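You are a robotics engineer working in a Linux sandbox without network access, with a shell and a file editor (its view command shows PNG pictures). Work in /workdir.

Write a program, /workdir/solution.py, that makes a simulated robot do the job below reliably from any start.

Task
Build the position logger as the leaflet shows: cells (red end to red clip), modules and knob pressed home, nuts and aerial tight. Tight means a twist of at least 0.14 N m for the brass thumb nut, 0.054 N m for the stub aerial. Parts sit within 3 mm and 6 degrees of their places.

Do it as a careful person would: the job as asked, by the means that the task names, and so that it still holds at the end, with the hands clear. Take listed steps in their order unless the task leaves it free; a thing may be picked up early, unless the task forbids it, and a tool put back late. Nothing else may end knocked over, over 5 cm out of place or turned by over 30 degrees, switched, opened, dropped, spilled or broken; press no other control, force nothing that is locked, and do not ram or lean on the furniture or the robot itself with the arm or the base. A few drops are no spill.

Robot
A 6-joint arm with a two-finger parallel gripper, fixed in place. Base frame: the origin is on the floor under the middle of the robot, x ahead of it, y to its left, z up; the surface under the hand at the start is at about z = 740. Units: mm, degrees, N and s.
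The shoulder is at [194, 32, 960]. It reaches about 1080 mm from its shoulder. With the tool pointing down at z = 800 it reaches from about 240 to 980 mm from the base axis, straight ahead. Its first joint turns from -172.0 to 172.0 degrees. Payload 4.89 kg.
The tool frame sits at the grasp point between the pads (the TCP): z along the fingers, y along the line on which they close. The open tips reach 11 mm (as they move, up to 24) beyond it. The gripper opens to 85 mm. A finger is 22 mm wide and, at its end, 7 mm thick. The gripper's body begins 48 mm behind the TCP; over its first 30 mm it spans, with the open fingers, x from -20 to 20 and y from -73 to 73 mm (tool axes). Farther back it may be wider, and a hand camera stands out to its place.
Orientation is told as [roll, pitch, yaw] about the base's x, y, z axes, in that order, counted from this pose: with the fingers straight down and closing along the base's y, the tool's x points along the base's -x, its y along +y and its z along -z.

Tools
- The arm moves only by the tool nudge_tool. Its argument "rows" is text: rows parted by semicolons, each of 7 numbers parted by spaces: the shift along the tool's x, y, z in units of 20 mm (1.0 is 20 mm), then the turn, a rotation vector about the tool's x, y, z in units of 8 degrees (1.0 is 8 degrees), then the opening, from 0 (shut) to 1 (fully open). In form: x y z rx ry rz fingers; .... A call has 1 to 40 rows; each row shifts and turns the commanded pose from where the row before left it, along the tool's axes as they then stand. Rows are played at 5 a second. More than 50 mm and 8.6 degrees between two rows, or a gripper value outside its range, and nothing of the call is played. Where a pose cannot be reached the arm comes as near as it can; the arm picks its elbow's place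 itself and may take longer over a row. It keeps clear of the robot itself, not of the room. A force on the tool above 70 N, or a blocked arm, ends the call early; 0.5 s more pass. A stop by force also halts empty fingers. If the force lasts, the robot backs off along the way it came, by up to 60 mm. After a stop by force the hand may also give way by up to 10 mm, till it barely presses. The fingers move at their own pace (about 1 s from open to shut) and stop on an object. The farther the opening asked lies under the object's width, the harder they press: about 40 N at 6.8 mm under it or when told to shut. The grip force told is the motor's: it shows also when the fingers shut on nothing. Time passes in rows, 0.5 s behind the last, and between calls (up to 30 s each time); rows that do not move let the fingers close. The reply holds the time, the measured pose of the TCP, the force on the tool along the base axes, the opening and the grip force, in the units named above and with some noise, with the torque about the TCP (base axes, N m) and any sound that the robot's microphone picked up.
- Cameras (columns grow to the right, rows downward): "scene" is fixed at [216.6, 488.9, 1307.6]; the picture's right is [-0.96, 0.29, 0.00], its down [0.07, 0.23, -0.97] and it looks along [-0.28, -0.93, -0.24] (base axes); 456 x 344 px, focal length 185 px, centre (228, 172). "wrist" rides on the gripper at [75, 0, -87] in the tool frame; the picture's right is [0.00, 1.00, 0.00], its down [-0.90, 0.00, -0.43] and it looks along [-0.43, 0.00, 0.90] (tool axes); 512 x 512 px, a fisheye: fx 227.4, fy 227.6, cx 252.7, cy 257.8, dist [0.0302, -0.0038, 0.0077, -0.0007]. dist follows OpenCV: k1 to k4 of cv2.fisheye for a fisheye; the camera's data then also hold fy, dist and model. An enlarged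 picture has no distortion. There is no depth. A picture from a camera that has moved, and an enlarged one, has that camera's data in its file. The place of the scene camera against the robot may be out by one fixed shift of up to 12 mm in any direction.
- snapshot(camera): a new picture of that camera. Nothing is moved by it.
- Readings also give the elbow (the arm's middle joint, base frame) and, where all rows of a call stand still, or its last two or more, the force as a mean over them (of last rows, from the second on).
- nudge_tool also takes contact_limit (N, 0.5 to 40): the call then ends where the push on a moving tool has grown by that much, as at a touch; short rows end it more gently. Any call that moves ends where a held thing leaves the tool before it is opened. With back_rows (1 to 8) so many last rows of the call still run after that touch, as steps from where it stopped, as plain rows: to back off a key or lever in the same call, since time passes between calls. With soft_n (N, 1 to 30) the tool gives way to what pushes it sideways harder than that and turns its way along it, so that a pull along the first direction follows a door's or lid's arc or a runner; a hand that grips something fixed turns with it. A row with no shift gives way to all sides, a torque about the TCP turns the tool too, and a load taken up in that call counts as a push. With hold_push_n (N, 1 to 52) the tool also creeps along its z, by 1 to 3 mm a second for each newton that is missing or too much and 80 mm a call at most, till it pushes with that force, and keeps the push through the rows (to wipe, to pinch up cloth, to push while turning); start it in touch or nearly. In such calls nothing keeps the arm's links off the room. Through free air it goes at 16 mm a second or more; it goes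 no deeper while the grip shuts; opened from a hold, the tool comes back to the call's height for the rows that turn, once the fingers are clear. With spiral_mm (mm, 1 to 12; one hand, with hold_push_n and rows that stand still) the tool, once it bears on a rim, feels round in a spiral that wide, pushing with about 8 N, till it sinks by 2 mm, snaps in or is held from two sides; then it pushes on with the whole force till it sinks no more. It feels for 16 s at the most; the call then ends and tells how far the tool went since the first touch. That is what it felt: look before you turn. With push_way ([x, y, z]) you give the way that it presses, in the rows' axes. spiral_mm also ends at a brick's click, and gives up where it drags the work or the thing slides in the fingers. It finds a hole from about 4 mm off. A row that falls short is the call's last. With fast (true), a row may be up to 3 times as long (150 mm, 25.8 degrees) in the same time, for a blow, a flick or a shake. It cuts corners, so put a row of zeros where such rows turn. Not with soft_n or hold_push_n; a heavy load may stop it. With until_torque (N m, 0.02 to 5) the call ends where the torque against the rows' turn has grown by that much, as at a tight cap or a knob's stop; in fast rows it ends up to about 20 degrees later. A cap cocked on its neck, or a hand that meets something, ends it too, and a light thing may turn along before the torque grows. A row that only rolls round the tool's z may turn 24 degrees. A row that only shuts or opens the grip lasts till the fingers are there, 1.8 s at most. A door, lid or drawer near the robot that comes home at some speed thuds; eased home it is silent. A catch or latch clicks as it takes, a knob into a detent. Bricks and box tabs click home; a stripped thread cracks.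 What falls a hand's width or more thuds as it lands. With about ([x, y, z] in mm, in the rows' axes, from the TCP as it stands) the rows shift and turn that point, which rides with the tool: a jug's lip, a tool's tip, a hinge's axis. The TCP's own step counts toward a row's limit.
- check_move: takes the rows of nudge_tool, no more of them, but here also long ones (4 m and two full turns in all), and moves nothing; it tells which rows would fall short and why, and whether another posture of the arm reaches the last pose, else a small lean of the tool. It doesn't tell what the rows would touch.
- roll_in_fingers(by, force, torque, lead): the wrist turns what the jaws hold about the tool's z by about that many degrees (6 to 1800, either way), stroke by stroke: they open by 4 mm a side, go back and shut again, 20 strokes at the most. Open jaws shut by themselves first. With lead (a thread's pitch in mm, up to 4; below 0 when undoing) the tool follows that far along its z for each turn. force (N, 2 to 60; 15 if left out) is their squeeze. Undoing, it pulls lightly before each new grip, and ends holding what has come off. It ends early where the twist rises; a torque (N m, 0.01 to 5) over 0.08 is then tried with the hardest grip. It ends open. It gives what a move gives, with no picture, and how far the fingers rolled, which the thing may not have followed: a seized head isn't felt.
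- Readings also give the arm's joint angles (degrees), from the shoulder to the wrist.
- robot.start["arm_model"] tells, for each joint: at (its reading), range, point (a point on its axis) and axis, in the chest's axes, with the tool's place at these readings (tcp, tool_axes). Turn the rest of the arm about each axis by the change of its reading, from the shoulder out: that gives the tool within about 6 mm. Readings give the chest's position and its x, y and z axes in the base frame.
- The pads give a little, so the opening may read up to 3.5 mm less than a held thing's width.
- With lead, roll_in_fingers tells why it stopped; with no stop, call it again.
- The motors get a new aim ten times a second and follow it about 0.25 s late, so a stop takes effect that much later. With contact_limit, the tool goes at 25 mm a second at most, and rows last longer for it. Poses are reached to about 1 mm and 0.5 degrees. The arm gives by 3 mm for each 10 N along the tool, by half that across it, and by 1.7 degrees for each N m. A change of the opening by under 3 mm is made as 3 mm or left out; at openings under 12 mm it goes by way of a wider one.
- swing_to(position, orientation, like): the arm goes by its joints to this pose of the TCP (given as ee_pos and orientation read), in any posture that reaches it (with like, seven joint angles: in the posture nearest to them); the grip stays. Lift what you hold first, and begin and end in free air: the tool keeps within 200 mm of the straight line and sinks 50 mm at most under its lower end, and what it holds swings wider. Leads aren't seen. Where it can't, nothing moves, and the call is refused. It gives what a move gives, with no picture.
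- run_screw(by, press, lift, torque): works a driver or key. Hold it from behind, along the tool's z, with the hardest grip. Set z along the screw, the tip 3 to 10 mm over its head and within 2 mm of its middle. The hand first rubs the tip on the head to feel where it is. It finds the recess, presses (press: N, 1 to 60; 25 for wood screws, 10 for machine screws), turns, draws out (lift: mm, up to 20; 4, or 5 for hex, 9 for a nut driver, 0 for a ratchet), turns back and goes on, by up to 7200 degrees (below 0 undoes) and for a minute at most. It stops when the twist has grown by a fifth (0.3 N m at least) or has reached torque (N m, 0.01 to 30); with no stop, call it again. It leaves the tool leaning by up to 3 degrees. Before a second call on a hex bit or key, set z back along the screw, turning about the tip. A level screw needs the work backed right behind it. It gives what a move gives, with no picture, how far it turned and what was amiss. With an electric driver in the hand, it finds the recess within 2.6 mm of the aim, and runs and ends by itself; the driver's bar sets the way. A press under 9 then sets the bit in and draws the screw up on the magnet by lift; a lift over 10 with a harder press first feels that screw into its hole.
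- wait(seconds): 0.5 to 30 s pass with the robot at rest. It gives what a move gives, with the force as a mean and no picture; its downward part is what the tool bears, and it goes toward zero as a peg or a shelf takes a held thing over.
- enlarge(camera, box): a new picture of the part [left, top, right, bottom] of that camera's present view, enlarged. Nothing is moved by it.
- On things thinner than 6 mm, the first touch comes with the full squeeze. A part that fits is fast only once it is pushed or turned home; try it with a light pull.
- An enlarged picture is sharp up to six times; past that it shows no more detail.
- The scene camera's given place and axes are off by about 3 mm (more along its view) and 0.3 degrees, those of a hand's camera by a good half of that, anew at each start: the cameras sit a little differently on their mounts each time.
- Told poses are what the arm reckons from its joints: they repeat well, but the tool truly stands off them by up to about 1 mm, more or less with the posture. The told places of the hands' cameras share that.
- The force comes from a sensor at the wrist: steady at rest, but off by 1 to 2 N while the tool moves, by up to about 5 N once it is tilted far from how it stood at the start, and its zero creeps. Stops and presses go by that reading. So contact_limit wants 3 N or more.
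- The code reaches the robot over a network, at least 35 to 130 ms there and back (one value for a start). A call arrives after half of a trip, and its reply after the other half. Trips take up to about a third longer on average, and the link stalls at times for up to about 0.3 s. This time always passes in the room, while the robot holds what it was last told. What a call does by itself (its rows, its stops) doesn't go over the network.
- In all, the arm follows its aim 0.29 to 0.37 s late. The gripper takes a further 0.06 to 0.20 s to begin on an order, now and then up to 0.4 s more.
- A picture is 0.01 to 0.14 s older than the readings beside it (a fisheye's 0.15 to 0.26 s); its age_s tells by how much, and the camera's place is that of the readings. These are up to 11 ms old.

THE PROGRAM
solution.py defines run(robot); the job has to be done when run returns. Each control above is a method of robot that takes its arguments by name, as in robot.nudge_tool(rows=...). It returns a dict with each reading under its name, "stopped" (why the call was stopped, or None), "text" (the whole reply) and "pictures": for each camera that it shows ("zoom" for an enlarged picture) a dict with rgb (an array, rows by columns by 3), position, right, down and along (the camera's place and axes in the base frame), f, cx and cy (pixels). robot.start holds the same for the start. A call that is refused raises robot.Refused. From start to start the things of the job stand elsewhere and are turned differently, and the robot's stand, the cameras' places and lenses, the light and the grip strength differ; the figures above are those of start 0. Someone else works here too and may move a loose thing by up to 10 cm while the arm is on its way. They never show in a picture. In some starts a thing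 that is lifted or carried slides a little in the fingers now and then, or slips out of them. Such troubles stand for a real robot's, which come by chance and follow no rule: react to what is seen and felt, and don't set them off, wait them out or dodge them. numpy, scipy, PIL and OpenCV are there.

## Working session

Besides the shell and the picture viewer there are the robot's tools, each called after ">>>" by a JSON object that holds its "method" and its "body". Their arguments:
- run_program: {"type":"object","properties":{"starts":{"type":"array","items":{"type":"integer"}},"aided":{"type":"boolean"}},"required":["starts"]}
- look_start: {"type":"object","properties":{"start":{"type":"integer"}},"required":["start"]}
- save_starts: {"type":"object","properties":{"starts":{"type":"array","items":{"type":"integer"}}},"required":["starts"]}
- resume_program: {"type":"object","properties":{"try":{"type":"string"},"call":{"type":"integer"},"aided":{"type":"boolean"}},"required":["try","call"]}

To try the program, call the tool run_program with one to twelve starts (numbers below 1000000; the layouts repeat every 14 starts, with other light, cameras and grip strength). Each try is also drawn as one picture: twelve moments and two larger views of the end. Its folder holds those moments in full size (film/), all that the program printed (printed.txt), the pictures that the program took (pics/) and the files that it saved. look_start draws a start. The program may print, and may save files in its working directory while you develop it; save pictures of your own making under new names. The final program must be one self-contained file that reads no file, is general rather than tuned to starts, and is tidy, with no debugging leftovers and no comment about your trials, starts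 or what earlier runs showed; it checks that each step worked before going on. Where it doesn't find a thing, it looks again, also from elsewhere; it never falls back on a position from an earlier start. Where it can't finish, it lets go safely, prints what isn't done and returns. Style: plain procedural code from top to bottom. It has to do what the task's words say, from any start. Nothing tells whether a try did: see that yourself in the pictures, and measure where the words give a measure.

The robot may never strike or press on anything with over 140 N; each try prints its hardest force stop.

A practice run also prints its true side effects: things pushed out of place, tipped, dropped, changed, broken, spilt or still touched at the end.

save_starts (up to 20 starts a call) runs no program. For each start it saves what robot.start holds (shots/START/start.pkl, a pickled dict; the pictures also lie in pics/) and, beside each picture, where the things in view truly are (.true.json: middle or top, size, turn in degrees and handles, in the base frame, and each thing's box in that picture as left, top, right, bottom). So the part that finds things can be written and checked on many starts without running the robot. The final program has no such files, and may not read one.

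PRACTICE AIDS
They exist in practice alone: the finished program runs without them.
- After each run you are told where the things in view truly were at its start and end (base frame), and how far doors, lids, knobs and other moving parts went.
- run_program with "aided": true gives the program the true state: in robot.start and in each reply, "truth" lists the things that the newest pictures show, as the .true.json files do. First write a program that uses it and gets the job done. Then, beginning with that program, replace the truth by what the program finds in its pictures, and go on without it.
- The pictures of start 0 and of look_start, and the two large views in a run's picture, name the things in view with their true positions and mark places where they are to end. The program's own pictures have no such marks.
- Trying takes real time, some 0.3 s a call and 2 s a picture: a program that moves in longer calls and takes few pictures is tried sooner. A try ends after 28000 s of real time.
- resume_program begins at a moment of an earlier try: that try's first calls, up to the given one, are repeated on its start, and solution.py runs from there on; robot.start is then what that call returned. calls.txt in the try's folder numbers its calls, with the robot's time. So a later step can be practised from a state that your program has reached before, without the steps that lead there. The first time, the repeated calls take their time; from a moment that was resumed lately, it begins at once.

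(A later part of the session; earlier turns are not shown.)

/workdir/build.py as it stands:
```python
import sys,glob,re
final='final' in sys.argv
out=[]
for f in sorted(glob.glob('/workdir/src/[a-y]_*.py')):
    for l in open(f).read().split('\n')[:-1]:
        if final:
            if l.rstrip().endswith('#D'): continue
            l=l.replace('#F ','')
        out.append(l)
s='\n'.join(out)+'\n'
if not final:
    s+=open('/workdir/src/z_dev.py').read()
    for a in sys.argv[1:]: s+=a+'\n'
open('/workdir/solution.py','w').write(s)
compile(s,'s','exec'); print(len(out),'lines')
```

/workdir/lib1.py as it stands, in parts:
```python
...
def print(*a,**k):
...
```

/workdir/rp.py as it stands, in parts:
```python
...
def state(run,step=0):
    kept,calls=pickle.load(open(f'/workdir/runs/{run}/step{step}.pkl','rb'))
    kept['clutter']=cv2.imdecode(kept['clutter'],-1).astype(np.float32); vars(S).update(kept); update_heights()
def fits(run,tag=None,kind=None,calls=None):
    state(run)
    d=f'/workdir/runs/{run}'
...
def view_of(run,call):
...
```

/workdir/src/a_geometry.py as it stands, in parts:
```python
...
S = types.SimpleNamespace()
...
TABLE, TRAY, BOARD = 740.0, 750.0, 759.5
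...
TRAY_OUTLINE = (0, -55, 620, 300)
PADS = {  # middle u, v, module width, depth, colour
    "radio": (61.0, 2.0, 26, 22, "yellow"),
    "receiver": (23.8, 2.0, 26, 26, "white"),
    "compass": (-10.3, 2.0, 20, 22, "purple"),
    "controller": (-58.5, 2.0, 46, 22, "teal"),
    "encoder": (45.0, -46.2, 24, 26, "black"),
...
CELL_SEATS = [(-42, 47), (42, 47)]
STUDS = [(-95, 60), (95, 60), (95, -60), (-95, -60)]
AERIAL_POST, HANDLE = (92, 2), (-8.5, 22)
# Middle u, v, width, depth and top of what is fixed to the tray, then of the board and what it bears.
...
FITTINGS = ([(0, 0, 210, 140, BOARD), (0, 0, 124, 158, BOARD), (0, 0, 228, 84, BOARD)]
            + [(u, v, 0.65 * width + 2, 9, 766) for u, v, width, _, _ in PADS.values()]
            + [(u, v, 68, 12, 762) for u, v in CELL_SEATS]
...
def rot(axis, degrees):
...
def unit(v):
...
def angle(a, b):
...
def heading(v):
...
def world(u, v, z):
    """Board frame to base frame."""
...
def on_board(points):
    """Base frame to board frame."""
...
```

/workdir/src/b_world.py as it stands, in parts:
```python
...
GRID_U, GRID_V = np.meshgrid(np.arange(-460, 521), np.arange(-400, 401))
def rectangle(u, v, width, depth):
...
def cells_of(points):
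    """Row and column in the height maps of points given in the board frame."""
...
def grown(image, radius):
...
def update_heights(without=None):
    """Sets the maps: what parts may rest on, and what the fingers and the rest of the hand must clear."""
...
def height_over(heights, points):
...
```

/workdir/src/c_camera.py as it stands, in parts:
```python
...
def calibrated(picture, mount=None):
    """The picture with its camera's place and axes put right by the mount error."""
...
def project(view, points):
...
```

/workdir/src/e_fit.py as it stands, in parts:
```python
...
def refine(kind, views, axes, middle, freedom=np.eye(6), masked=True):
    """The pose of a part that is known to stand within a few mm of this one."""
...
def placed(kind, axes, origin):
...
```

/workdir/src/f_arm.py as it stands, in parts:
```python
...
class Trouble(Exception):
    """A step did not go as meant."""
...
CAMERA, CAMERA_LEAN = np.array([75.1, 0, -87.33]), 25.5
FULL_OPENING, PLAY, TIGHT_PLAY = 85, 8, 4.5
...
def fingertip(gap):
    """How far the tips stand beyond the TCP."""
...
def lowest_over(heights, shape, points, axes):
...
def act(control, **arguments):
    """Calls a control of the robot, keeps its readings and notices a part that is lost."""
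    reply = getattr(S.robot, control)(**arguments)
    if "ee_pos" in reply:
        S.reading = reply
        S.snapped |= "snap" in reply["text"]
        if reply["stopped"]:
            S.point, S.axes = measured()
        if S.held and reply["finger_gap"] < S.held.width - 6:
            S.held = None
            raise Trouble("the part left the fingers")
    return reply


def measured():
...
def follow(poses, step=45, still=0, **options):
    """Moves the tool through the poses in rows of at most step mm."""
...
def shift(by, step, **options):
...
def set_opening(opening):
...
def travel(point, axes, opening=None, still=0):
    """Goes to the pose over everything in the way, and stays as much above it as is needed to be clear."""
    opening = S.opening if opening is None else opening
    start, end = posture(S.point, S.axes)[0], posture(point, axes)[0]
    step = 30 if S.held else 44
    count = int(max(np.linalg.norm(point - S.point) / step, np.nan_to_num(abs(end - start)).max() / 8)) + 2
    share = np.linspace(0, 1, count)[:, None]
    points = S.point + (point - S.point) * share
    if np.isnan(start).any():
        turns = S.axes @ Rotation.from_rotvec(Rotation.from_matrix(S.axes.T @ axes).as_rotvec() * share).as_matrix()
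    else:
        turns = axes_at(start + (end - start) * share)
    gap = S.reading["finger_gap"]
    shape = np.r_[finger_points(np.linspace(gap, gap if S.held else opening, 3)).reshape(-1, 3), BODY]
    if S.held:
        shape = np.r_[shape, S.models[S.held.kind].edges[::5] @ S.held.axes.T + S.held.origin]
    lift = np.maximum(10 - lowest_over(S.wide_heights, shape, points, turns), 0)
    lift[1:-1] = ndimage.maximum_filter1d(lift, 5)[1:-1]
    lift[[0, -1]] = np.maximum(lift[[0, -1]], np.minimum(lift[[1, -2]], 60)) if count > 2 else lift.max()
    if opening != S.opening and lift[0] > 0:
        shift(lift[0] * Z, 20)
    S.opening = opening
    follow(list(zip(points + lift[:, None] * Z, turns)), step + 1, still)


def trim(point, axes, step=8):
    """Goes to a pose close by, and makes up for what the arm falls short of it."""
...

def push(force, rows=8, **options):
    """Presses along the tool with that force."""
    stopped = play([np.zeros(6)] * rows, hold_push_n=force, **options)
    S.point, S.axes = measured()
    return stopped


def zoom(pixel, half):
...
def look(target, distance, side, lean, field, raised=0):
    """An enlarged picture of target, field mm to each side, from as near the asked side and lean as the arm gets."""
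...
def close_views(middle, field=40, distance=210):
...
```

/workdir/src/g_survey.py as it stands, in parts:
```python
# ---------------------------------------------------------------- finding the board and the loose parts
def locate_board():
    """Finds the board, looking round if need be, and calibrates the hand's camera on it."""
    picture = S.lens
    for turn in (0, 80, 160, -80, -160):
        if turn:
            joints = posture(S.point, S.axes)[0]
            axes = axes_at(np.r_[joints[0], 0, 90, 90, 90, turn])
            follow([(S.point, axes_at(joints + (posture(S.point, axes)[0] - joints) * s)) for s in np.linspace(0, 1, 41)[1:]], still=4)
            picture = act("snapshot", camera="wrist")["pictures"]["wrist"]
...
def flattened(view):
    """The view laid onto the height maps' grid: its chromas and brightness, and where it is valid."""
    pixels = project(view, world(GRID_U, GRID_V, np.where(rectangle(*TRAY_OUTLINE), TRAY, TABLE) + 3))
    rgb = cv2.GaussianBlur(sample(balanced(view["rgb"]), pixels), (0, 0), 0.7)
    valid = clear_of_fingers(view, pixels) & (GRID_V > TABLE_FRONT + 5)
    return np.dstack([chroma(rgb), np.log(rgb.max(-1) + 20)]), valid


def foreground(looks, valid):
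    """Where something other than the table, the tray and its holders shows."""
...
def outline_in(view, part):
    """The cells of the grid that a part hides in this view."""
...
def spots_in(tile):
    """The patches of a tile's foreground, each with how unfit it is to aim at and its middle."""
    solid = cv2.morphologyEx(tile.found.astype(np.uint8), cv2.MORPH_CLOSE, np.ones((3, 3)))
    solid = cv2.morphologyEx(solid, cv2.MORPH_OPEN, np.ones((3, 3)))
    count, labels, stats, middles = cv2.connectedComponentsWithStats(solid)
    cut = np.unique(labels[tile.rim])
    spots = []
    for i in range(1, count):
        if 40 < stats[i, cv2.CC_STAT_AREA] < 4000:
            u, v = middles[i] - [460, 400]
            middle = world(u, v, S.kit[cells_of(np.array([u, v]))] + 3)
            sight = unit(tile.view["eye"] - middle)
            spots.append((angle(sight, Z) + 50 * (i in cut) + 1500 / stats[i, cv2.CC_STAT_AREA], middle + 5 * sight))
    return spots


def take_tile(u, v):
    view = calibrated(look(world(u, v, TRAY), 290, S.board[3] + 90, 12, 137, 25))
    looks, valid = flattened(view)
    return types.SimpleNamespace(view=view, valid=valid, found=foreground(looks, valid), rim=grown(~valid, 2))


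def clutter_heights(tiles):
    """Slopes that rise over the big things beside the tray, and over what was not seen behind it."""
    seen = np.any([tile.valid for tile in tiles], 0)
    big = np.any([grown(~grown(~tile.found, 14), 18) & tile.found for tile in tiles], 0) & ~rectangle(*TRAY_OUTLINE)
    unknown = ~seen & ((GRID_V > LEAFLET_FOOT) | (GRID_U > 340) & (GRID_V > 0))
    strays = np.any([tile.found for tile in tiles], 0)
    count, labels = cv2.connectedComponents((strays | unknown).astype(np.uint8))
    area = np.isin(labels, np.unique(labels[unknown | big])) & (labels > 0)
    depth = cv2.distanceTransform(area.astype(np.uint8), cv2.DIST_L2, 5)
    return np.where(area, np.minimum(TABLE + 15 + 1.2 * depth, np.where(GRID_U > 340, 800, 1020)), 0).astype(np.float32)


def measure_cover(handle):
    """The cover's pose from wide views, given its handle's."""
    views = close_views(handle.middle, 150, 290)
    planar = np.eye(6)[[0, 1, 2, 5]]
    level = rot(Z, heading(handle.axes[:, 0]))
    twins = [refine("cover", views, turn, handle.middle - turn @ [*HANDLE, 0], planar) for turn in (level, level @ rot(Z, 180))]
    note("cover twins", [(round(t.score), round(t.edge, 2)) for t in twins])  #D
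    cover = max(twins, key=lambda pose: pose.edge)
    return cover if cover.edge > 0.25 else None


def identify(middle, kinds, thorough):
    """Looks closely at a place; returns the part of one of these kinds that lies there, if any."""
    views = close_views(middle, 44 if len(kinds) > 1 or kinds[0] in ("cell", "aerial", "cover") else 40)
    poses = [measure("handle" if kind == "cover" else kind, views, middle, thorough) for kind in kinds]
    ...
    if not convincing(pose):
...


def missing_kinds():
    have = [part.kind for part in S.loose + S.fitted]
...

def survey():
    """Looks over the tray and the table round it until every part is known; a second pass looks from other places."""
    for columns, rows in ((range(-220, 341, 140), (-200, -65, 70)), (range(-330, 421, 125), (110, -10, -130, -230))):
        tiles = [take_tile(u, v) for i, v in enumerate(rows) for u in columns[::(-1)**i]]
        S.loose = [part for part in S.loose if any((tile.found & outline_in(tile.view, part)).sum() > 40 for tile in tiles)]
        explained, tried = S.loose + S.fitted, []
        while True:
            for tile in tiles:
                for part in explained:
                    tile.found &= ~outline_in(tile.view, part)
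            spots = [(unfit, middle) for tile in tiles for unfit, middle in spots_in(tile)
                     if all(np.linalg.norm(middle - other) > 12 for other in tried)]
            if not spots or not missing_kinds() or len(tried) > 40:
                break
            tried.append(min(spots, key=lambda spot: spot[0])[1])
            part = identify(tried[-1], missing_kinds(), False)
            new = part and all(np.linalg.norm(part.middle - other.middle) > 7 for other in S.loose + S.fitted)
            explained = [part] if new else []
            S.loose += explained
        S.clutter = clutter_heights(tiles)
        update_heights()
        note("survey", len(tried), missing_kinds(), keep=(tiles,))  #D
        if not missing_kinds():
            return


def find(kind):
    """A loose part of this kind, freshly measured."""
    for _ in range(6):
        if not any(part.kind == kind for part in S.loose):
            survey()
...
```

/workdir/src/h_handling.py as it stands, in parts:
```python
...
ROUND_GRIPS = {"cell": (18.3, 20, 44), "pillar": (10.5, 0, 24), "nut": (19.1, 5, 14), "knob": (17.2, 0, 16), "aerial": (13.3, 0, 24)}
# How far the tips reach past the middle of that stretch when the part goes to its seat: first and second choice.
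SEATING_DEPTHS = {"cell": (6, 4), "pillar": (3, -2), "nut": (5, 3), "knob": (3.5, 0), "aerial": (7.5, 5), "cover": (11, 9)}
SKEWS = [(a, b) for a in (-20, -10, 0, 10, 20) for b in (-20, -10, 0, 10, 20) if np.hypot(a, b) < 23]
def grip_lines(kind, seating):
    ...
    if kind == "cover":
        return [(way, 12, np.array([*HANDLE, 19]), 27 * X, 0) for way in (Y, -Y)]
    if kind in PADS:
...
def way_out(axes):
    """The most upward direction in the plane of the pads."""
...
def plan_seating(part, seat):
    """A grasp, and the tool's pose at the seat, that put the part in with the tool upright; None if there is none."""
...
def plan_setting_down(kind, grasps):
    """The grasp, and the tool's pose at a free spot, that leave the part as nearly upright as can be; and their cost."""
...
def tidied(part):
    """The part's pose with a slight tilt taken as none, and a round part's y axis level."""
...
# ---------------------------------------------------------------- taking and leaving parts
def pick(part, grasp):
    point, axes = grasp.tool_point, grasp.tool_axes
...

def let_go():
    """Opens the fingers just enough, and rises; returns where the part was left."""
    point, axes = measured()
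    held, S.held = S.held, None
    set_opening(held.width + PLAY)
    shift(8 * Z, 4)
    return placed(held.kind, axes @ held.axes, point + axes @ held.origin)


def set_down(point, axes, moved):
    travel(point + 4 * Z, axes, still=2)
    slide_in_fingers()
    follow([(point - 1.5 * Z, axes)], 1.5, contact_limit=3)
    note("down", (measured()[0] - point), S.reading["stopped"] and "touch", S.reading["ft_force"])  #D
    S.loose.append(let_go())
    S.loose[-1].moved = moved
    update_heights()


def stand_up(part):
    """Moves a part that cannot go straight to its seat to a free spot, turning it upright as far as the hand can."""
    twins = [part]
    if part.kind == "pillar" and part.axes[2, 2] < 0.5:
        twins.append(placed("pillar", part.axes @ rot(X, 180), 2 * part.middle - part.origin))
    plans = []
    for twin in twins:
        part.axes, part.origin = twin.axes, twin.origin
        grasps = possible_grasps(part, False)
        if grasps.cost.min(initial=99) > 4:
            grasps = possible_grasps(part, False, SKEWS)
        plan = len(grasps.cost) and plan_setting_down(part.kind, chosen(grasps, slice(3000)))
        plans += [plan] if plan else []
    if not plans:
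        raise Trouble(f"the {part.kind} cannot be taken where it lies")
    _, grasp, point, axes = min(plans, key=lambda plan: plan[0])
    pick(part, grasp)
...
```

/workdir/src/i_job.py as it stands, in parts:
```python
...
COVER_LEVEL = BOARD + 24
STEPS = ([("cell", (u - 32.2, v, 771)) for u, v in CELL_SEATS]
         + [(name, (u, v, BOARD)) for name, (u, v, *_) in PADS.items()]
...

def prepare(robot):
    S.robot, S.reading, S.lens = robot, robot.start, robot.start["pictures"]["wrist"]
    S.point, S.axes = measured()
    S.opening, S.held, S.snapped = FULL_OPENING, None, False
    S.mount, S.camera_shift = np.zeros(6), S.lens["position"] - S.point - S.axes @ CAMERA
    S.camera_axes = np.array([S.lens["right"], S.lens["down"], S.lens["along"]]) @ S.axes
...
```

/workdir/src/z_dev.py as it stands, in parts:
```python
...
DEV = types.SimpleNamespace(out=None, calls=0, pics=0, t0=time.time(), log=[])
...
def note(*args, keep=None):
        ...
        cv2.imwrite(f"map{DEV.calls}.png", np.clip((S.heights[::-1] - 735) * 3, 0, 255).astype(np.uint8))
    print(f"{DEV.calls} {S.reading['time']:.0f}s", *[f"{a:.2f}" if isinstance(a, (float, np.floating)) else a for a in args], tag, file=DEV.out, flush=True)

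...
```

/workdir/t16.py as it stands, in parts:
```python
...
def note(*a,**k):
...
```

View /workdir/v/m.jpg

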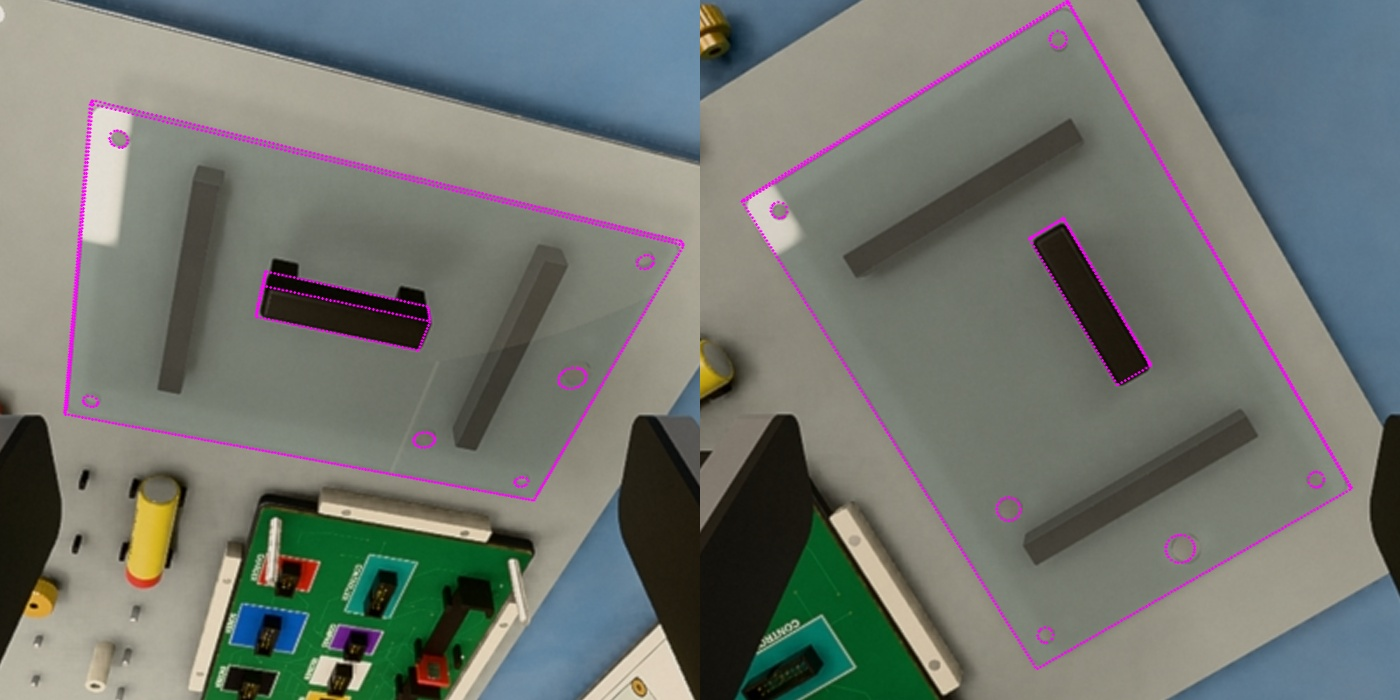

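```bash
cd /workdir && python - <<'E'
def sub(f,a,b,n=1):
    s=open(f).read(); assert s.count(a)>=1,(f,a); assert n!=1 or s.count(a)==1,(f,a,s.count(a)); open(f,'w').write(s.replace(a,b))
def between(f,a,b,new):
    s=open(f).read(); i=s.index(a); j=s.index(b,i) if b else len(s); open(f,'w').write(s[:i]+new+s[j:])
sub('src/a_geometry.py','(-8.5, 22)','(-8, 22)')
sub('src/a_geometry.py','0.65 * width + 2, 9, 766)','0.65 * width + 2, 9, 767.5)')

# arm
sub('src/f_arm.py','''    reply = getattr(S.robot, control)(**arguments)
''','''    try:
        reply = getattr(S.robot, control)(**arguments)
    except S.robot.Refused as refusal:
        S.point, S.axes = measured()
        raise Trouble(f"the robot refused: {refusal}")
''')
sub('src/f_arm.py','''    lift = np.maximum(10 - lowest_over(S.wide_heights, shape, points, turns), 0)
''','''    floor = TRAY + 20 if np.linalg.norm((point - S.point)[:2]) > 50 else TABLE
    lift = np.maximum(10 - lowest_over(np.maximum(S.wide_heights, floor), shape, points, turns), 0)
''')
sub('src/f_arm.py','''def push(force,''','''def touch_down(point, axes):
    """Sinks to just under the pose, or till it bears; returns how far above the pose that is."""
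    for _ in range(4):
        before = measured()[0][2]
        if not follow([(point - 1.5 * Z, axes)], 1.5, contact_limit=4) or before - S.point[2] < 1 or S.point[2] < point[2] + 0.7:
            break
    return measured()[0][2] - point[2]


def push(force,''')

# survey
between('src/g_survey.py','            u, v = middles[i] - [460, 400]','    return spots','''            u, v = middles[i] - [460, 400]
            foot = world(u, v, PICTURE_LEVEL[cells_of(np.array([u, v]))])
            sight = unit(tile.view["eye"] - foot)
            ray = foot + np.arange(60)[:, None] * sight
            unfit = angle(sight, Z) + 50 * (i in cut) + 1500 / stats[i, cv2.CC_STAT_AREA]
            spots.append((unfit, ray[(height_over(S.support[0], ray) > 7).argmax()]))
''')
sub('src/g_survey.py','world(GRID_U, GRID_V, np.where(rectangle(*TRAY_OUTLINE), TRAY, TABLE) + 3))','world(GRID_U, GRID_V, PICTURE_LEVEL))')
sub('src/g_survey.py','''def locate_board():''','''PICTURE_LEVEL = np.where(rectangle(*TRAY_OUTLINE), TRAY, TABLE) + 3


def locate_board():''')
between('src/g_survey.py','def take_tile(u, v):','def clutter_heights','''def take_tile(u, v):
    view = calibrated(look(world(u, v, TRAY), 290, S.board[3] + 90, 12, 137, 25))
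    looks, valid = flattened(view)
    return types.SimpleNamespace(view=view, looks=looks, valid=valid, found=foreground(looks, valid), rim=grown(~valid, 2))


def board_tile():
    """A tile whose foreground is what has come onto the board since the last part was fitted."""
    tile, square = take_tile(0, -10), np.ones((3, 3))
    before = S.board_looks if S.fitted or S.board_looks is not None else tile.looks
    change = np.maximum(tile.looks - cv2.dilate(before, square), cv2.erode(before, square) - tile.looks).max(-1)
    tile.found = (change > 0.2) & tile.valid & grown(S.board_area, 15)
    return tile


''')
sub('src/g_survey.py','S.board_looks if S.fitted or S.board_looks is not None else tile.looks','tile.looks if S.board_looks is None else S.board_looks')
between('src/g_survey.py','def measure_cover','def identify','''def handle_of(cover):
    return placed("handle", cover.axes, cover.origin + cover.axes @ [*HANDLE, 0])


def measure_cover(handle):
    """The cover's pose, given its handle's: wide views tell which way round it lies, and how it is turned."""
    views = close_views(handle.middle, 150, 290)
    planar = np.eye(6)[[0, 1, 2, 5]]
    level = rot(Z, heading(handle.axes[:, 0])) if handle.axes[2, 2] > 0.998 else handle.axes
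    twins = [refine("cover", views, turn, handle.middle - turn @ [*HANDLE, 0], planar) for turn in (level, level @ rot(Z, 180))]
    cover = max(twins, key=lambda pose: pose.edge)
    note("cover twins", [(round(t.score), round(t.edge, 2)) for t in twins], (handle.middle - cover.middle) @ cover.axes, keep=(views, cover))  #D
    origin = handle.middle - cover.axes @ (S.models["handle"].middle + [*HANDLE, 0])
    return placed("cover", cover.axes, origin) if cover.edge > 0.18 else None


''')
between('src/g_survey.py','def survey():','def find(kind)','''def survey():
    """Looks over the board, the tray and the table round it until every part is known.

    A second pass looks from other places, and at what lies on the loose cover as well."""
    for second, (columns, rows) in enumerate(((range(-220, 341, 140), (-200, -65, 70)), (range(-330, 421, 125), (110, -10, -130, -230)))):
        board = board_tile()
        tiles = [take_tile(u, v) for i, v in enumerate(rows) for u in columns[::(-1)**i]]
        S.loose = [part for part in S.loose if any((tile.found & outline_in(tile.view, part)).sum() > 40 for tile in tiles + [board])]
        explained, tried = S.loose + S.fitted, []
        while True:
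            for part in explained:
                shape = handle_of(part) if second and part.kind == "cover" else part
                for tile in tiles + [board] * any(part is other for other in S.loose):
                    tile.found &= ~outline_in(tile.view, shape)
            spots = [(unfit, middle) for tile in tiles + [board] for unfit, middle in spots_in(tile)
                     if all(np.linalg.norm(middle - other) > 12 for other in tried)]
            if not spots or not missing_kinds() or len(tried) > 40:
                break
            tried.append(min(spots, key=lambda spot: spot[0])[1])
            part = identify(tried[-1], missing_kinds(), False)
            explained = [part] if is_new(part) else []
            S.loose += explained
        S.clutter = clutter_heights(tiles)
        update_heights()
        note("survey", len(tried), missing_kinds(), keep=(tiles,))  #D
        if not missing_kinds():
            return


''')
sub('src/g_survey.py','''def missing_kinds():''','''def is_new(part):
    return part and all(np.linalg.norm(part.middle - other.middle) > 7 for other in S.loose + S.fitted)


def missing_kinds():''')
between('src/g_survey.py','def find(kind)',None,'''def aim_at(part):
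    return handle_of(part).middle + 6 * Z if part.kind == "cover" else part.middle


def find(kind, seat):
    """A loose part of this kind, freshly measured: one at the seat or the one last moved, else an upright one near the board."""
    for _ in range(5):
        if not any(part.kind == kind for part in S.loose):
            survey()
        known = [part for part in S.loose if part.kind == kind]
        if not known:
            break
        old = min(known, key=lambda part: (np.linalg.norm(part.middle - world(*seat)) > 60, part is not S.last_moved,
                                           part.axes[2, 2] < 0.9, np.linalg.norm(part.middle - S.board_origin)))
        part = identify(aim_at(old), [kind], True)
        if part and np.linalg.norm(part.middle - old.middle) > 12:
            part = identify(aim_at(part), [kind], True)
        S.loose = [other for other in S.loose if other is not old]
        if is_new(part):
            S.loose.append(part)
            update_heights()
            return part
        survey()
    raise Trouble(f"no {kind} was found")
''')

# handling
sub('src/h_handling.py','[(way, 12, np.array([*HANDLE, 19]), 27 * X, 0)','[(way, 14, np.array([*HANDLE, 19]), 27 * X, 0)')
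sub('src/h_handling.py','"cover": (11, 9)}','"cover": (8, 6)}')
sub('src/h_handling.py','''    update_heights()
    order = np.argsort(grasps.cost)''','''    for point, turned in S.failed_grasps:
        grasps.cost += 3 * np.exp(-np.sum((points - point)**2, 1) / 200 - np.sum((axes - turned)**2, (1, 2)) / 0.3)
    update_heights()
    order = np.argsort(grasps.cost)''')
between('src/h_handling.py','def pick(part, grasp):','def let_go','''def reach_for(grasp):
    """Brings the open fingers round a part."""
    point, axes = grasp.tool_point, grasp.tool_axes
    out = way_out(axes)
    travel(point + 16 * out, axes, grasp.opening)
    if follow([(point + 16 * out, axes), (point + 0.5 * out, axes)], 4, contact_limit=6) and (S.point - point) @ out > 2.5:
        raise Trouble("the fingers met something on their way down")
    trim(point, axes)


def pick(part, grasp):
    point, axes = grasp.tool_point, grasp.tool_axes
    note("pick lean", angle(axes[:, 2], -Z), "width", grasp.width, "opening", grasp.opening, "cost", grasp.cost, "grasp", grasp.point)  #D
    S.failed_grasps.append((point, axes))
    reach_for(grasp)
    error = (measured()[0] - point) @ axes * [1, 0, 1]
    set_opening(0)
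    note("gap", S.reading["finger_gap"], "F", S.reading["ft_force"])  #D
    if not grasp.width - 4 < S.reading["finger_gap"] < grasp.span + 2:
        raise Trouble("the fingers did not close on the part")
    S.failed_grasps.pop()
    S.held = placed(part.kind, grasp.axes.T, -grasp.point @ grasp.axes - error)
    S.held.width, S.held.taken_at = grasp.width, (point, axes)
    S.loose = [other for other in S.loose if other is not part]
    update_heights()
    shift(9 * way_out(axes), 3)


def in_hand():
    point, axes = measured()
    return placed(S.held.kind, axes @ S.held.axes, point + axes @ S.held.origin)


def slide_in_fingers():
    """Looks at the held part; if it has slid or turned, takes its place in the fingers from that and returns True."""
    (point, axes), expected = measured(), in_hand()
    lens = dict(S.lens, eye=point + axes @ CAMERA, axes=S.camera_axes @ axes.T)
    half = min(int((S.models[expected.kind].radius + 14) * 1.75), 150)
    view = calibrated(zoom(project(lens, expected.middle), half))
    across = np.cross(axes[:, 1], unit(expected.middle - view["eye"]))
    freedom = np.array([[*across, 0, 0, 0], [*axes[:, 1] / 4, 0, 0, 0], [0, 0, 0, *axes[:, 1]]])
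    seen = refine(expected.kind, [view], expected.axes, expected.middle, freedom, masked=False)
    slide = (seen.middle - expected.middle) @ across
    turn = Rotation.from_matrix(seen.axes @ expected.axes.T).as_rotvec(degrees=True) @ axes[:, 1]
    note("in hand", expected.kind, "slide", slide, "y", (seen.middle - expected.middle) @ axes[:, 1], "turn", turn, "edge", seen.edge, "gap", S.reading["finger_gap"], keep=([view], seen))  #D
    return False


''')
between('src/h_handling.py','def let_go','def stand_up','''def let_go():
    """Opens the fingers just enough and rises; the part is loose again where it was left."""
    part, width = in_hand(), S.held.width
    S.held, S.last_moved = None, part
    S.loose.append(part)
    update_heights()
    set_opening(width + PLAY)
    shift(8 * Z, 4)
    return part


def set_down():
    """Leaves the held part at a free spot, as nearly upright as can be, or the cover where it came from."""
    for tries_left in (2, 1, 0):
        grasp = types.SimpleNamespace(axes=S.held.axes.T[None], point=-(S.held.origin @ S.held.axes)[None],
                                      width=np.array([S.held.width]), cost=np.zeros(1))
        plan = S.held.kind != "cover" and plan_setting_down(S.held.kind, grasp)
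        point, axes = plan[2:] if plan else S.held.taken_at
        travel(point + 6 * Z, axes, still=2)
        if slide_in_fingers() and tries_left:
            continue
        height = touch_down(point, axes)
        note("down", height, S.reading["stopped"] and "touch", S.reading["ft_force"])  #D
        if height < 5 or not tries_left:
            break
        u, v, _ = on_board(in_hand().middle)
        S.clutter[rectangle(u, v, 40, 40)] = TRAY + height
        update_heights()
    let_go()


''')
between('src/h_handling.py','    _, grasp, point, axes = min(plans',None,'''    pick(part, min(plans, key=lambda plan: plan[0])[1])
    set_down()


def free_the_hand():
    """After trouble: backs off upward, and sets down what is still held."""
    S.point, S.axes = measured()
    if S.held:
        shift(6 * Z, 2)
        set_down()
    else:
        set_opening(max(S.opening, S.reading["finger_gap"] + PLAY * (S.opening == 0)))
        shift(12 * Z, 4)
''')

# job
between('src/i_job.py','STEPS = (','def prepare','''STEPS = ([("cell", (u - 33, v, 770.5)) for u, v in CELL_SEATS]
         + [(name, (u, v, BOARD)) for name, (u, v, *_) in PADS.items()]
         + [("pillar", (u, v, BOARD)) for u, v in STUDS]
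         + [("cover", (0, 0, COVER_LEVEL))]
         + [("nut", (u, v, COVER_LEVEL + 3)) for u, v in STUDS]
         + [("aerial", (*AERIAL_POST, 788.5)), ("knob", (*PADS["encoder"][:2], 789))])
# How far above its seat a part first meets what takes it, and how far at most once it has entered.
ENTRIES = {"cell": (17, 14), "pillar": (35, 3), "cover": (15, 3), "nut": (8, 6.7), "aerial": (6, 4.7), "knob": (10, 8),
           **{name: (10, 7) for name in PADS}}
# Lead of the thread in mm, and the twist to tighten it to in N m.
THREADS = {"nut": (0.8, 0.22), "aerial": (0.7, 0.08)}


def height_above(point):
    return measured()[0][2] - point[2]


def lower(point, axes):
    """Brings the held part over its seat and down till it touches."""
    over = point + (ENTRIES[S.held.kind][0] + 3) * Z
    travel(over, axes, still=2)
    slide_in_fingers()
    for tries_left in (1, 0):
        if follow([(over, axes)], 4, contact_limit=5) and not tries_left:
            raise Trouble("the part met something above its seat")
    trim(over, axes)
    S.snapped = False
    touch_down(point, axes)
    state("touch", point)  #D


def feel_in(point, force, radius):
    """Feels round under a light push until the held part has entered its seat."""
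    push(force, 4, spiral_mm=radius)
    state("spiral", point)  #D
    if not S.snapped and height_above(point) > ENTRIES[S.held.kind][1]:
        raise Trouble(f"the {S.held.kind} did not enter its seat")


def press_with_fingertips(kind, seat, axes):
    """Presses on the top of a part with the shut fingers."""
    top = 9.1 * Z + 33 * S.board_axes[:, 0] if kind == "cell" else S.models[kind].corners[:, 2].max() * Z
    point = world(*seat) + top - fingertip(0) * Z
    travel(point + (ENTRIES[kind][0] + 6) * Z, axes)
    set_opening(0)
    touch_down(point, axes)
    state("tips touch", point)  #D
    push(50, 12)
    state("tips push", point)  #D
    push(1)
    shift(10 * Z, 5)


def press_home(kind, seat, point, axes):
    """Puts in a cell, a module or the knob, and presses until it snaps."""
    lower(point, axes)
    if not S.snapped:
        feel_in(point, 12, 3)
    for force in (20, 32):
        if not S.snapped:
            push(force)
            state(f"push {force}", point)  #D
    push(1)
    state("unload", point)  #D
    let_go()
    if not S.snapped:
        press_with_fingertips(kind, seat, axes)


def slip_on(kind, point, axes):
    """Lowers a pillar or the cover over the studs."""
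    lower(point, axes)
    for _ in range(2):
        if height_above(point) > ENTRIES[kind][1]:
            push(6, 4, spiral_mm=4)
            state("spiral", point)  #D
            touch_down(np.r_[S.point[:2], point[2]], S.axes)
            state("touch", point)  #D
    if height_above(point) > ENTRIES[kind][1]:
        raise Trouble(f"the {kind} did not go over its studs")
    let_go()


def tighten(kind):
    """Turns the nut or the aerial that is between the fingers until it is tight."""
    lead, torque = THREADS[kind]
    for _ in range(3):
        text = act("roll_in_fingers", by=1800, lead=lead, torque=torque)["text"]
        S.point, S.axes = measured()
        S.opening = S.reading["finger_gap"]
        note("roll", on_board(S.point), S.opening, [l for l in text.split("\\n") if "roll" in l or "twist" in l or "heard" in l or "stopped" in l])  #D
        if "torque asked" in text:
            shift(8 * Z, 4)
            return
        if "nothing" in text:
            break
    raise Trouble(f"the {kind} did not come tight")


def screw_on(kind, point, axes):
    """Sets a nut or the aerial on its thread and tightens it."""
    lower(point, axes)
    feel_in(point, 8, 3)
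    push(1)
    state("unload", point)  #D
    S.loose.append(in_hand())
    S.held, S.last_moved = None, S.loose[-1]
    update_heights()
    tighten(kind)


def seat_axes(kind):
    return S.board_axes @ rot(Y, 90 * (kind == "cell"))


def misplacement(part, seat):
    """How far a part stands from its seat sideways and upward, and how far it is turned."""
    goal = placed(part.kind, seat_axes(part.kind), world(*seat))
    turned = angle(part.axes.T, goal.axes.T)[2 if part.kind in ROUND_GRIPS else 0:].max()
    return np.linalg.norm((part.middle - goal.middle)[:2]), (part.middle - goal.middle)[2], turned


def seated(kind, seat):
    """Looks whether a part of this kind is in its seat."""
    expected = placed(kind, seat_axes(kind), world(*seat))
    views = close_views(expected.middle, 150, 290) if kind == "cover" else close_views(expected.middle, 44)
    seen = refine(kind, views, expected.axes, expected.middle)
    aside, above, turned = misplacement(seen, seat)
    note("seated", kind, (seen.middle - expected.middle) @ S.board_axes, "turned", turned, "edge", seen.edge, "col", seen.colour, "snap", S.snapped, keep=(views, seen))  #D
    return seen.edge > 0.22 and aside < 3 and abs(above) < 3 and turned < 6


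def put_in(part, seat):
    """Brings a part one step nearer to its seat; returns whether it should be in by now."""
    kind, plan = part.kind, plan_seating(part, seat)
    if not plan:
        stand_up(part)
        return False
    grasp, point, axes = plan
    aside, above, turned = misplacement(part, seat)
    if aside < 2.5 and above < ENTRIES[kind][1] and turned < 10:
        if kind in THREADS:
            reach_for(grasp)
            tighten(kind)
        elif kind not in ("pillar", "cover"):
            press_with_fingertips(kind, seat, axes)
        return True
    pick(part, grasp)
    if kind in THREADS:
        screw_on(kind, point, axes)
    elif kind in ("pillar", "cover"):
        slip_on(kind, point, axes)
    else:
        press_home(kind, seat, point, axes)
    return True


def fit(kind, seat):
    """Does one step of the leaflet; returns whether it is done."""
    S.board_looks, S.failed_grasps, troubles = board_tile().looks, [], 0
    for _ in range(16):
        try:
            S.last_moved = tidied(find(kind, seat))
            if not put_in(S.last_moved, seat):
                continue
            if not seated(kind, seat):
                raise Trouble(f"the {kind} is not in its seat")
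            S.loose = [part for part in S.loose if part is not S.last_moved]
            S.fitted.append(placed(kind, seat_axes(kind), world(*seat)))
            update_heights()
            return True
        except Trouble as trouble:
            print(f"{kind}: {trouble}")
            note("TROUBLE", kind, trouble)  #D
            troubles += 1
            try:
                free_the_hand()
            except Trouble as trouble:
                print(f"{kind}: {trouble}")
            if troubles == 6:
                break
    return False


''')
sub('src/i_job.py','S.opening, S.held, S.snapped = FULL_OPENING, None, False','S.opening, S.held, S.snapped = FULL_OPENING, None, False\n    S.last_moved, S.board_looks = None, None')
E
cat > t21.py <<'E'
from rp import *
for run in sys.argv[1:]:
  for f in fits(run,'in hand'):
    point,axes=f.tool; h=f.held; view=f.views[0]
    expected=placed(h.kind,axes@h.axes,point+axes@h.origin)
    across = np.cross(axes[:, 1], unit(expected.middle - view["eye"]))
    freedom = np.array([[*across, 0, 0, 0], [*axes[:, 1] / 4, 0, 0, 0], [0, 0, 0, *axes[:, 1]]])
    seen = refine(expected.kind, [view], expected.axes, expected.middle, freedom, masked=False)
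    slide = (seen.middle - expected.middle) @ across
    turn = Rotation.from_matrix(seen.axes @ expected.axes.T).as_rotvec(degrees=True) @ axes[:, 1]
    free=refine(expected.kind, [view], expected.axes, expected.middle, np.r_[freedom,[[*unit(expected.middle - view["eye"]),0,0,0]]], masked=False)
    print(run,f.call,h.kind,'slide %.2f y %.2f turn %.1f edge %.2f col %.2f'%(slide,(seen.middle - expected.middle) @ axes[:, 1],turn,seen.edge,seen.colour),'free',(free.middle-expected.middle)@axes,'%.2f'%free.edge,across@axes)
E
python build.py && python t21.py 014_start1 014_start2
```

```text
1555 lines
014_start1 188 cell slide -0.25 y -0.16 turn 1.7 edge 0.58 col 0.21 free [-1.35 -0.24  2.32] 0.57 [0.81 0.   0.58]
014_start1 221 cell slide 0.52 y -0.10 turn 3.5 edge 0.59 col 0.19 free [-0.34 -0.13  1.82] 0.53 [0.81 0.   0.58]
014_start2 387 cell slide 1.24 y 0.29 turn 4.0 edge 0.60 col 0.05 free [-0.33  0.24  3.56] 0.58 [0.82 0.   0.58]
014_start2 635 cell slide -0.24 y 0.00 turn 1.9 edge 0.58 col 0.06 free [-1.11 -0.01  1.23] 0.59 [ 0.81 -0.    0.58]
014_start2 668 radio slide 0.09 y -0.07 turn -0.7 edge 0.47 col -0.24 free [-1.96 -0.04  2.62] 0.50 [0.83 0.   0.56]
014_start2 688 radio slide 0.58 y 0.46 turn -1.2 edge 0.54 col 0.73 free [-1.9   0.41  3.47] 0.58 [ 0.83 -0.    0.56]
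014_start2 722 receiver slide -0.41 y 1.21 turn -1.0 edge 0.47 col 0.09 free [-5.56  1.89  9.15] 0.38 [ 0.83 -0.    0.56]
014_start2 742 receiver slide 0.14 y 0.08 turn -0.0 edge 0.56 col 1.04 free [-1.96 -0.02  2.57] 0.56 [ 0.83 -0.    0.56]
014_start2 752 receiver slide -0.15 y 0.21 turn 0.6 edge 0.55 col 0.48 free [-3.01  0.18  3.42] 0.51 [ 0.83 -0.    0.56]
014_start2 772 receiver slide -0.10 y 0.15 turn -0.7 edge 0.57 col 1.06 free [-2.2   0.14  2.47] 0.56 [0.83 0.   0.56]
014_start2 782 receiver slide -0.10 y 0.06 turn 0.0 edge 0.55 col 0.51 free [-1.32 -0.05  1.49] 0.54 [ 0.83 -0.    0.56]
014_start2 802 receiver slide 0.16 y 0.00 turn -0.6 edge 0.55 col 1.06 free [-2.55 -0.06  3.24] 0.54 [0.83 0.   0.56]
014_start2 806 receiver slide 0.40 y 0.33 turn -0.1 edge 0.57 col 0.46 free [-1.75  0.32  2.75] 0.57 [ 0.83 -0.    0.56]
014_start2 823 receiver slide -0.36 y 0.01 turn -0.2 edge 0.55 col 1.10 free [-4.12 -0.19  4.24] 0.51 [0.83 0.   0.56]
```

```bash
cd /workdir && timeout 560 python t15.py 2 5 2>&1 | cut -c1-150
```

```text
2 screen t37 OK  993 c0.46 e0.66 d0.7 | compass 222 c0.27 e0.45 radio 172 c-0.19 e0.41 3.3s
2 controller t51 OK  912 c1.55 e0.43 d0.7 | compass 118 c0.66 e0.28 charger 93 c0.48 e0.26 3.3s
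2 charger t71 OK  403 c0.64 e0.54 d0.5 | compass 180 c0.25 e0.40 radio 78 c0.05 e0.31 3.3s
2 encoder t109 OK  651 c1.01 e0.45 d0.3 | knob 122 c0.72 e0.21 compass 18 c0.28 e0.21 3.3s
2 compass t0 OK  768 c1.37 e0.62 d0.8 | pillar -155 c0.06 e0.21 knob -189 c-0.68 e0.34 3.2s
2 pillar t0 OK  320 c1.22 e0.61 d0.7 | knob -263 c-0.67 e0.08 compass -278 c-1.41 e0.15 3.3s
2 nut t0 OK  707 c2.24 e0.51 d0.6 | pillar -245 c-0.31 e0.10 cell -266 c-0.14 e0.20 3.2s
2 pillar t0 OK  311 c1.24 e0.59 d0.8 | knob -232 c-0.69 e0.14 charger -322 c-1.26 e0.14 3.3s
2 pillar t0 OK  360 c1.56 e0.60 d0.8 | knob -200 c-0.53 e0.13 radio -337 c-1.07 e0.11 3.4s
2 cell t5 OK  1273 c1.00 e0.64 d0.3 | nut 11 c0.34 e0.21 pillar -83 c-0.12 e0.15 3.4s
2 nut t90 OK  600 c1.81 e0.49 d0.8 | knob -264 c-1.62 e0.36 compass -297 c-1.49 e0.17 3.4s
2 cell t5 OK  1236 c1.05 e0.58 d1.3 | pillar -80 c-0.28 e0.19 nut -123 c0.18 e0.19 3.4s
2 nut t90 OK  557 c1.60 e0.48 d0.7 | pillar -248 c-1.76 e0.23 radio -315 c-0.72 e0.17 3.5s
2 receiver t0 OK  1458 c1.86 e0.65 d0.7 | pillar 190 c0.89 e0.32 radio 104 c-0.34 e0.41 3.6s
2 pillar t0 OK  355 c1.55 e0.60 d1.1 | knob -211 c-0.55 e0.12 aerial -298 c-0.35 e0.09 3.5s
2 nut t0 OK  655 c2.00 e0.51 d0.6 | radio -241 c-0.38 e0.16 pillar -293 c-1.93 e0.17 3.5s
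2 radio t0 OK  1180 c1.55 e0.72 d0.7 | pillar 18 c0.16 e0.25 nut -150 c-0.58 e0.22 3.4s
5 controller t51 OK  1154 c1.85 e0.44 d0.5 | knob -57 c-0.27 e0.25 compass -61 c-0.08 e0.20 3.2s
5 encoder t109 OK  738 c1.25 e0.48 d0.5 | charger 167 c0.14 e0.40 compass 110 c0.21 e0.36 3.3s
5 screen t58 OK  1346 c1.85 e0.64 d0.7 | knob 254 c1.21 e0.32 encoder -32 c0.64 e0.16 3.3s
5 radio t0 OK  1236 c1.74 e0.72 d1.1 | pillar 104 c0.44 e0.30 receiver 32 c-0.61 e0.41 3.2s
5 pillar t0 OK  335 c1.79 e0.50 d0.3 | knob -174 c-0.50 e0.16 compass -283 c-1.53 e0.20 3.2s
5 pillar t90 OK  318 c0.78 e0.60 d1.3 | compass -199 c-1.95 e0.37 radio -243 c-0.73 e0.19 3.5s
5 pillar t0 OK  304 c1.36 e0.55 d0.6 | knob -239 c-0.69 e0.12 radio -313 c-0.97 e0.11 3.3s
5 nut t0 OK  696 c2.11 e0.53 d0.8 | cell -111 c0.00 e0.25 pillar -138 c-0.32 e0.10 3.3s
5 nut t0 OK  634 c1.81 e0.54 d1.0 | pillar 22 c0.12 e0.25 cell -286 c-0.31 e0.19 3.4s
5 cell t11 OK  2031 c1.97 e0.64 d1.3 | nut 123 c1.16 e0.15 pillar -30 c-0.27 e0.32 3.1s
5 cell t5 OK  1947 c1.91 e0.61 d1.6 | nut 202 c1.09 e0.25 radio -14 c-0.01 e0.24 3.1s
5 pillar t0 OK  301 c1.38 e0.53 d0.5 | knob -245 c-0.69 e0.12 radio -332 c-1.03 e0.12 3.1s
5 receiver t0 OK  1382 c2.04 e0.56 d0.5 | pillar 283 c1.70 e0.26 radio 243 c0.06 e0.41 3.1s
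5 charger t71 OK  324 c0.37 e0.49 d1.5 | compass 175 c0.01 e0.43 radio 45 c-0.19 e0.37 3.1s
5 compass t0 OK  864 c1.88 e0.59 d1.2 | knob -278 c-1.70 e0.36 pillar -302 c-1.67 e0.27 3.1s
```

```bash
cd /workdir && cat > ed.py <<'E'
def sub(f,a,b,n=1):
    f='/workdir/src/'+f; s=open(f).read(); assert s.count(a)>=1,(f,a); assert n!=1 or s.count(a)==1,(f,a,s.count(a)); open(f,'w').write(s.replace(a,b))
def between(f,a,b,new):
    f='/workdir/src/'+f; s=open(f).read(); i=s.index(a); j=s.index(b,i) if b else len(s); open(f,'w').write(s[:i]+new+s[j:])
E
python - <<'E'
from ed import *
sub('h_handling.py','''keep=([view], seen))  #D
    return False
''','''keep=([view], seen))  #D
    if expected.kind == "cover" or abs(slide) < 2 and abs(turn) < 8:
        return False
    down = -way_out(axes)
    middle = expected.middle + slide * (down / (down @ across) if abs(down @ across) > 0.35 else across)
    S.held.axes = axes.T @ seen.axes
    S.held.origin = (middle - point) @ axes - S.held.axes @ S.models[expected.kind].middle
    return True
''')
sub('i_job.py','''    slide_in_fingers()
    for tries_left''','''    if slide_in_fingers():
        raise Trouble("the part has slid in the fingers")
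    for tries_left''')
sub('z_dev.py','''    print(f"{DEV.calls} {S.reading['time']:.0f}s"''','''    if args[0] in ("END", "TROUBLE"):
        pickle.dump(DEV.log, open("fits.pkl", "wb"))
    print(f"{DEV.calls} {S.reading['time']:.0f}s"''')
sub('z_dev.py','''    vars(S).update(kept)
''','''    vars(S).update(kept)
    S.last_moved = None
''')
E
python build.py && python build.py final && python -m pyflakes solution.py 2>/dev/null; python build.py
```

```text
1562 lines
1532 lines
1562 lines
```

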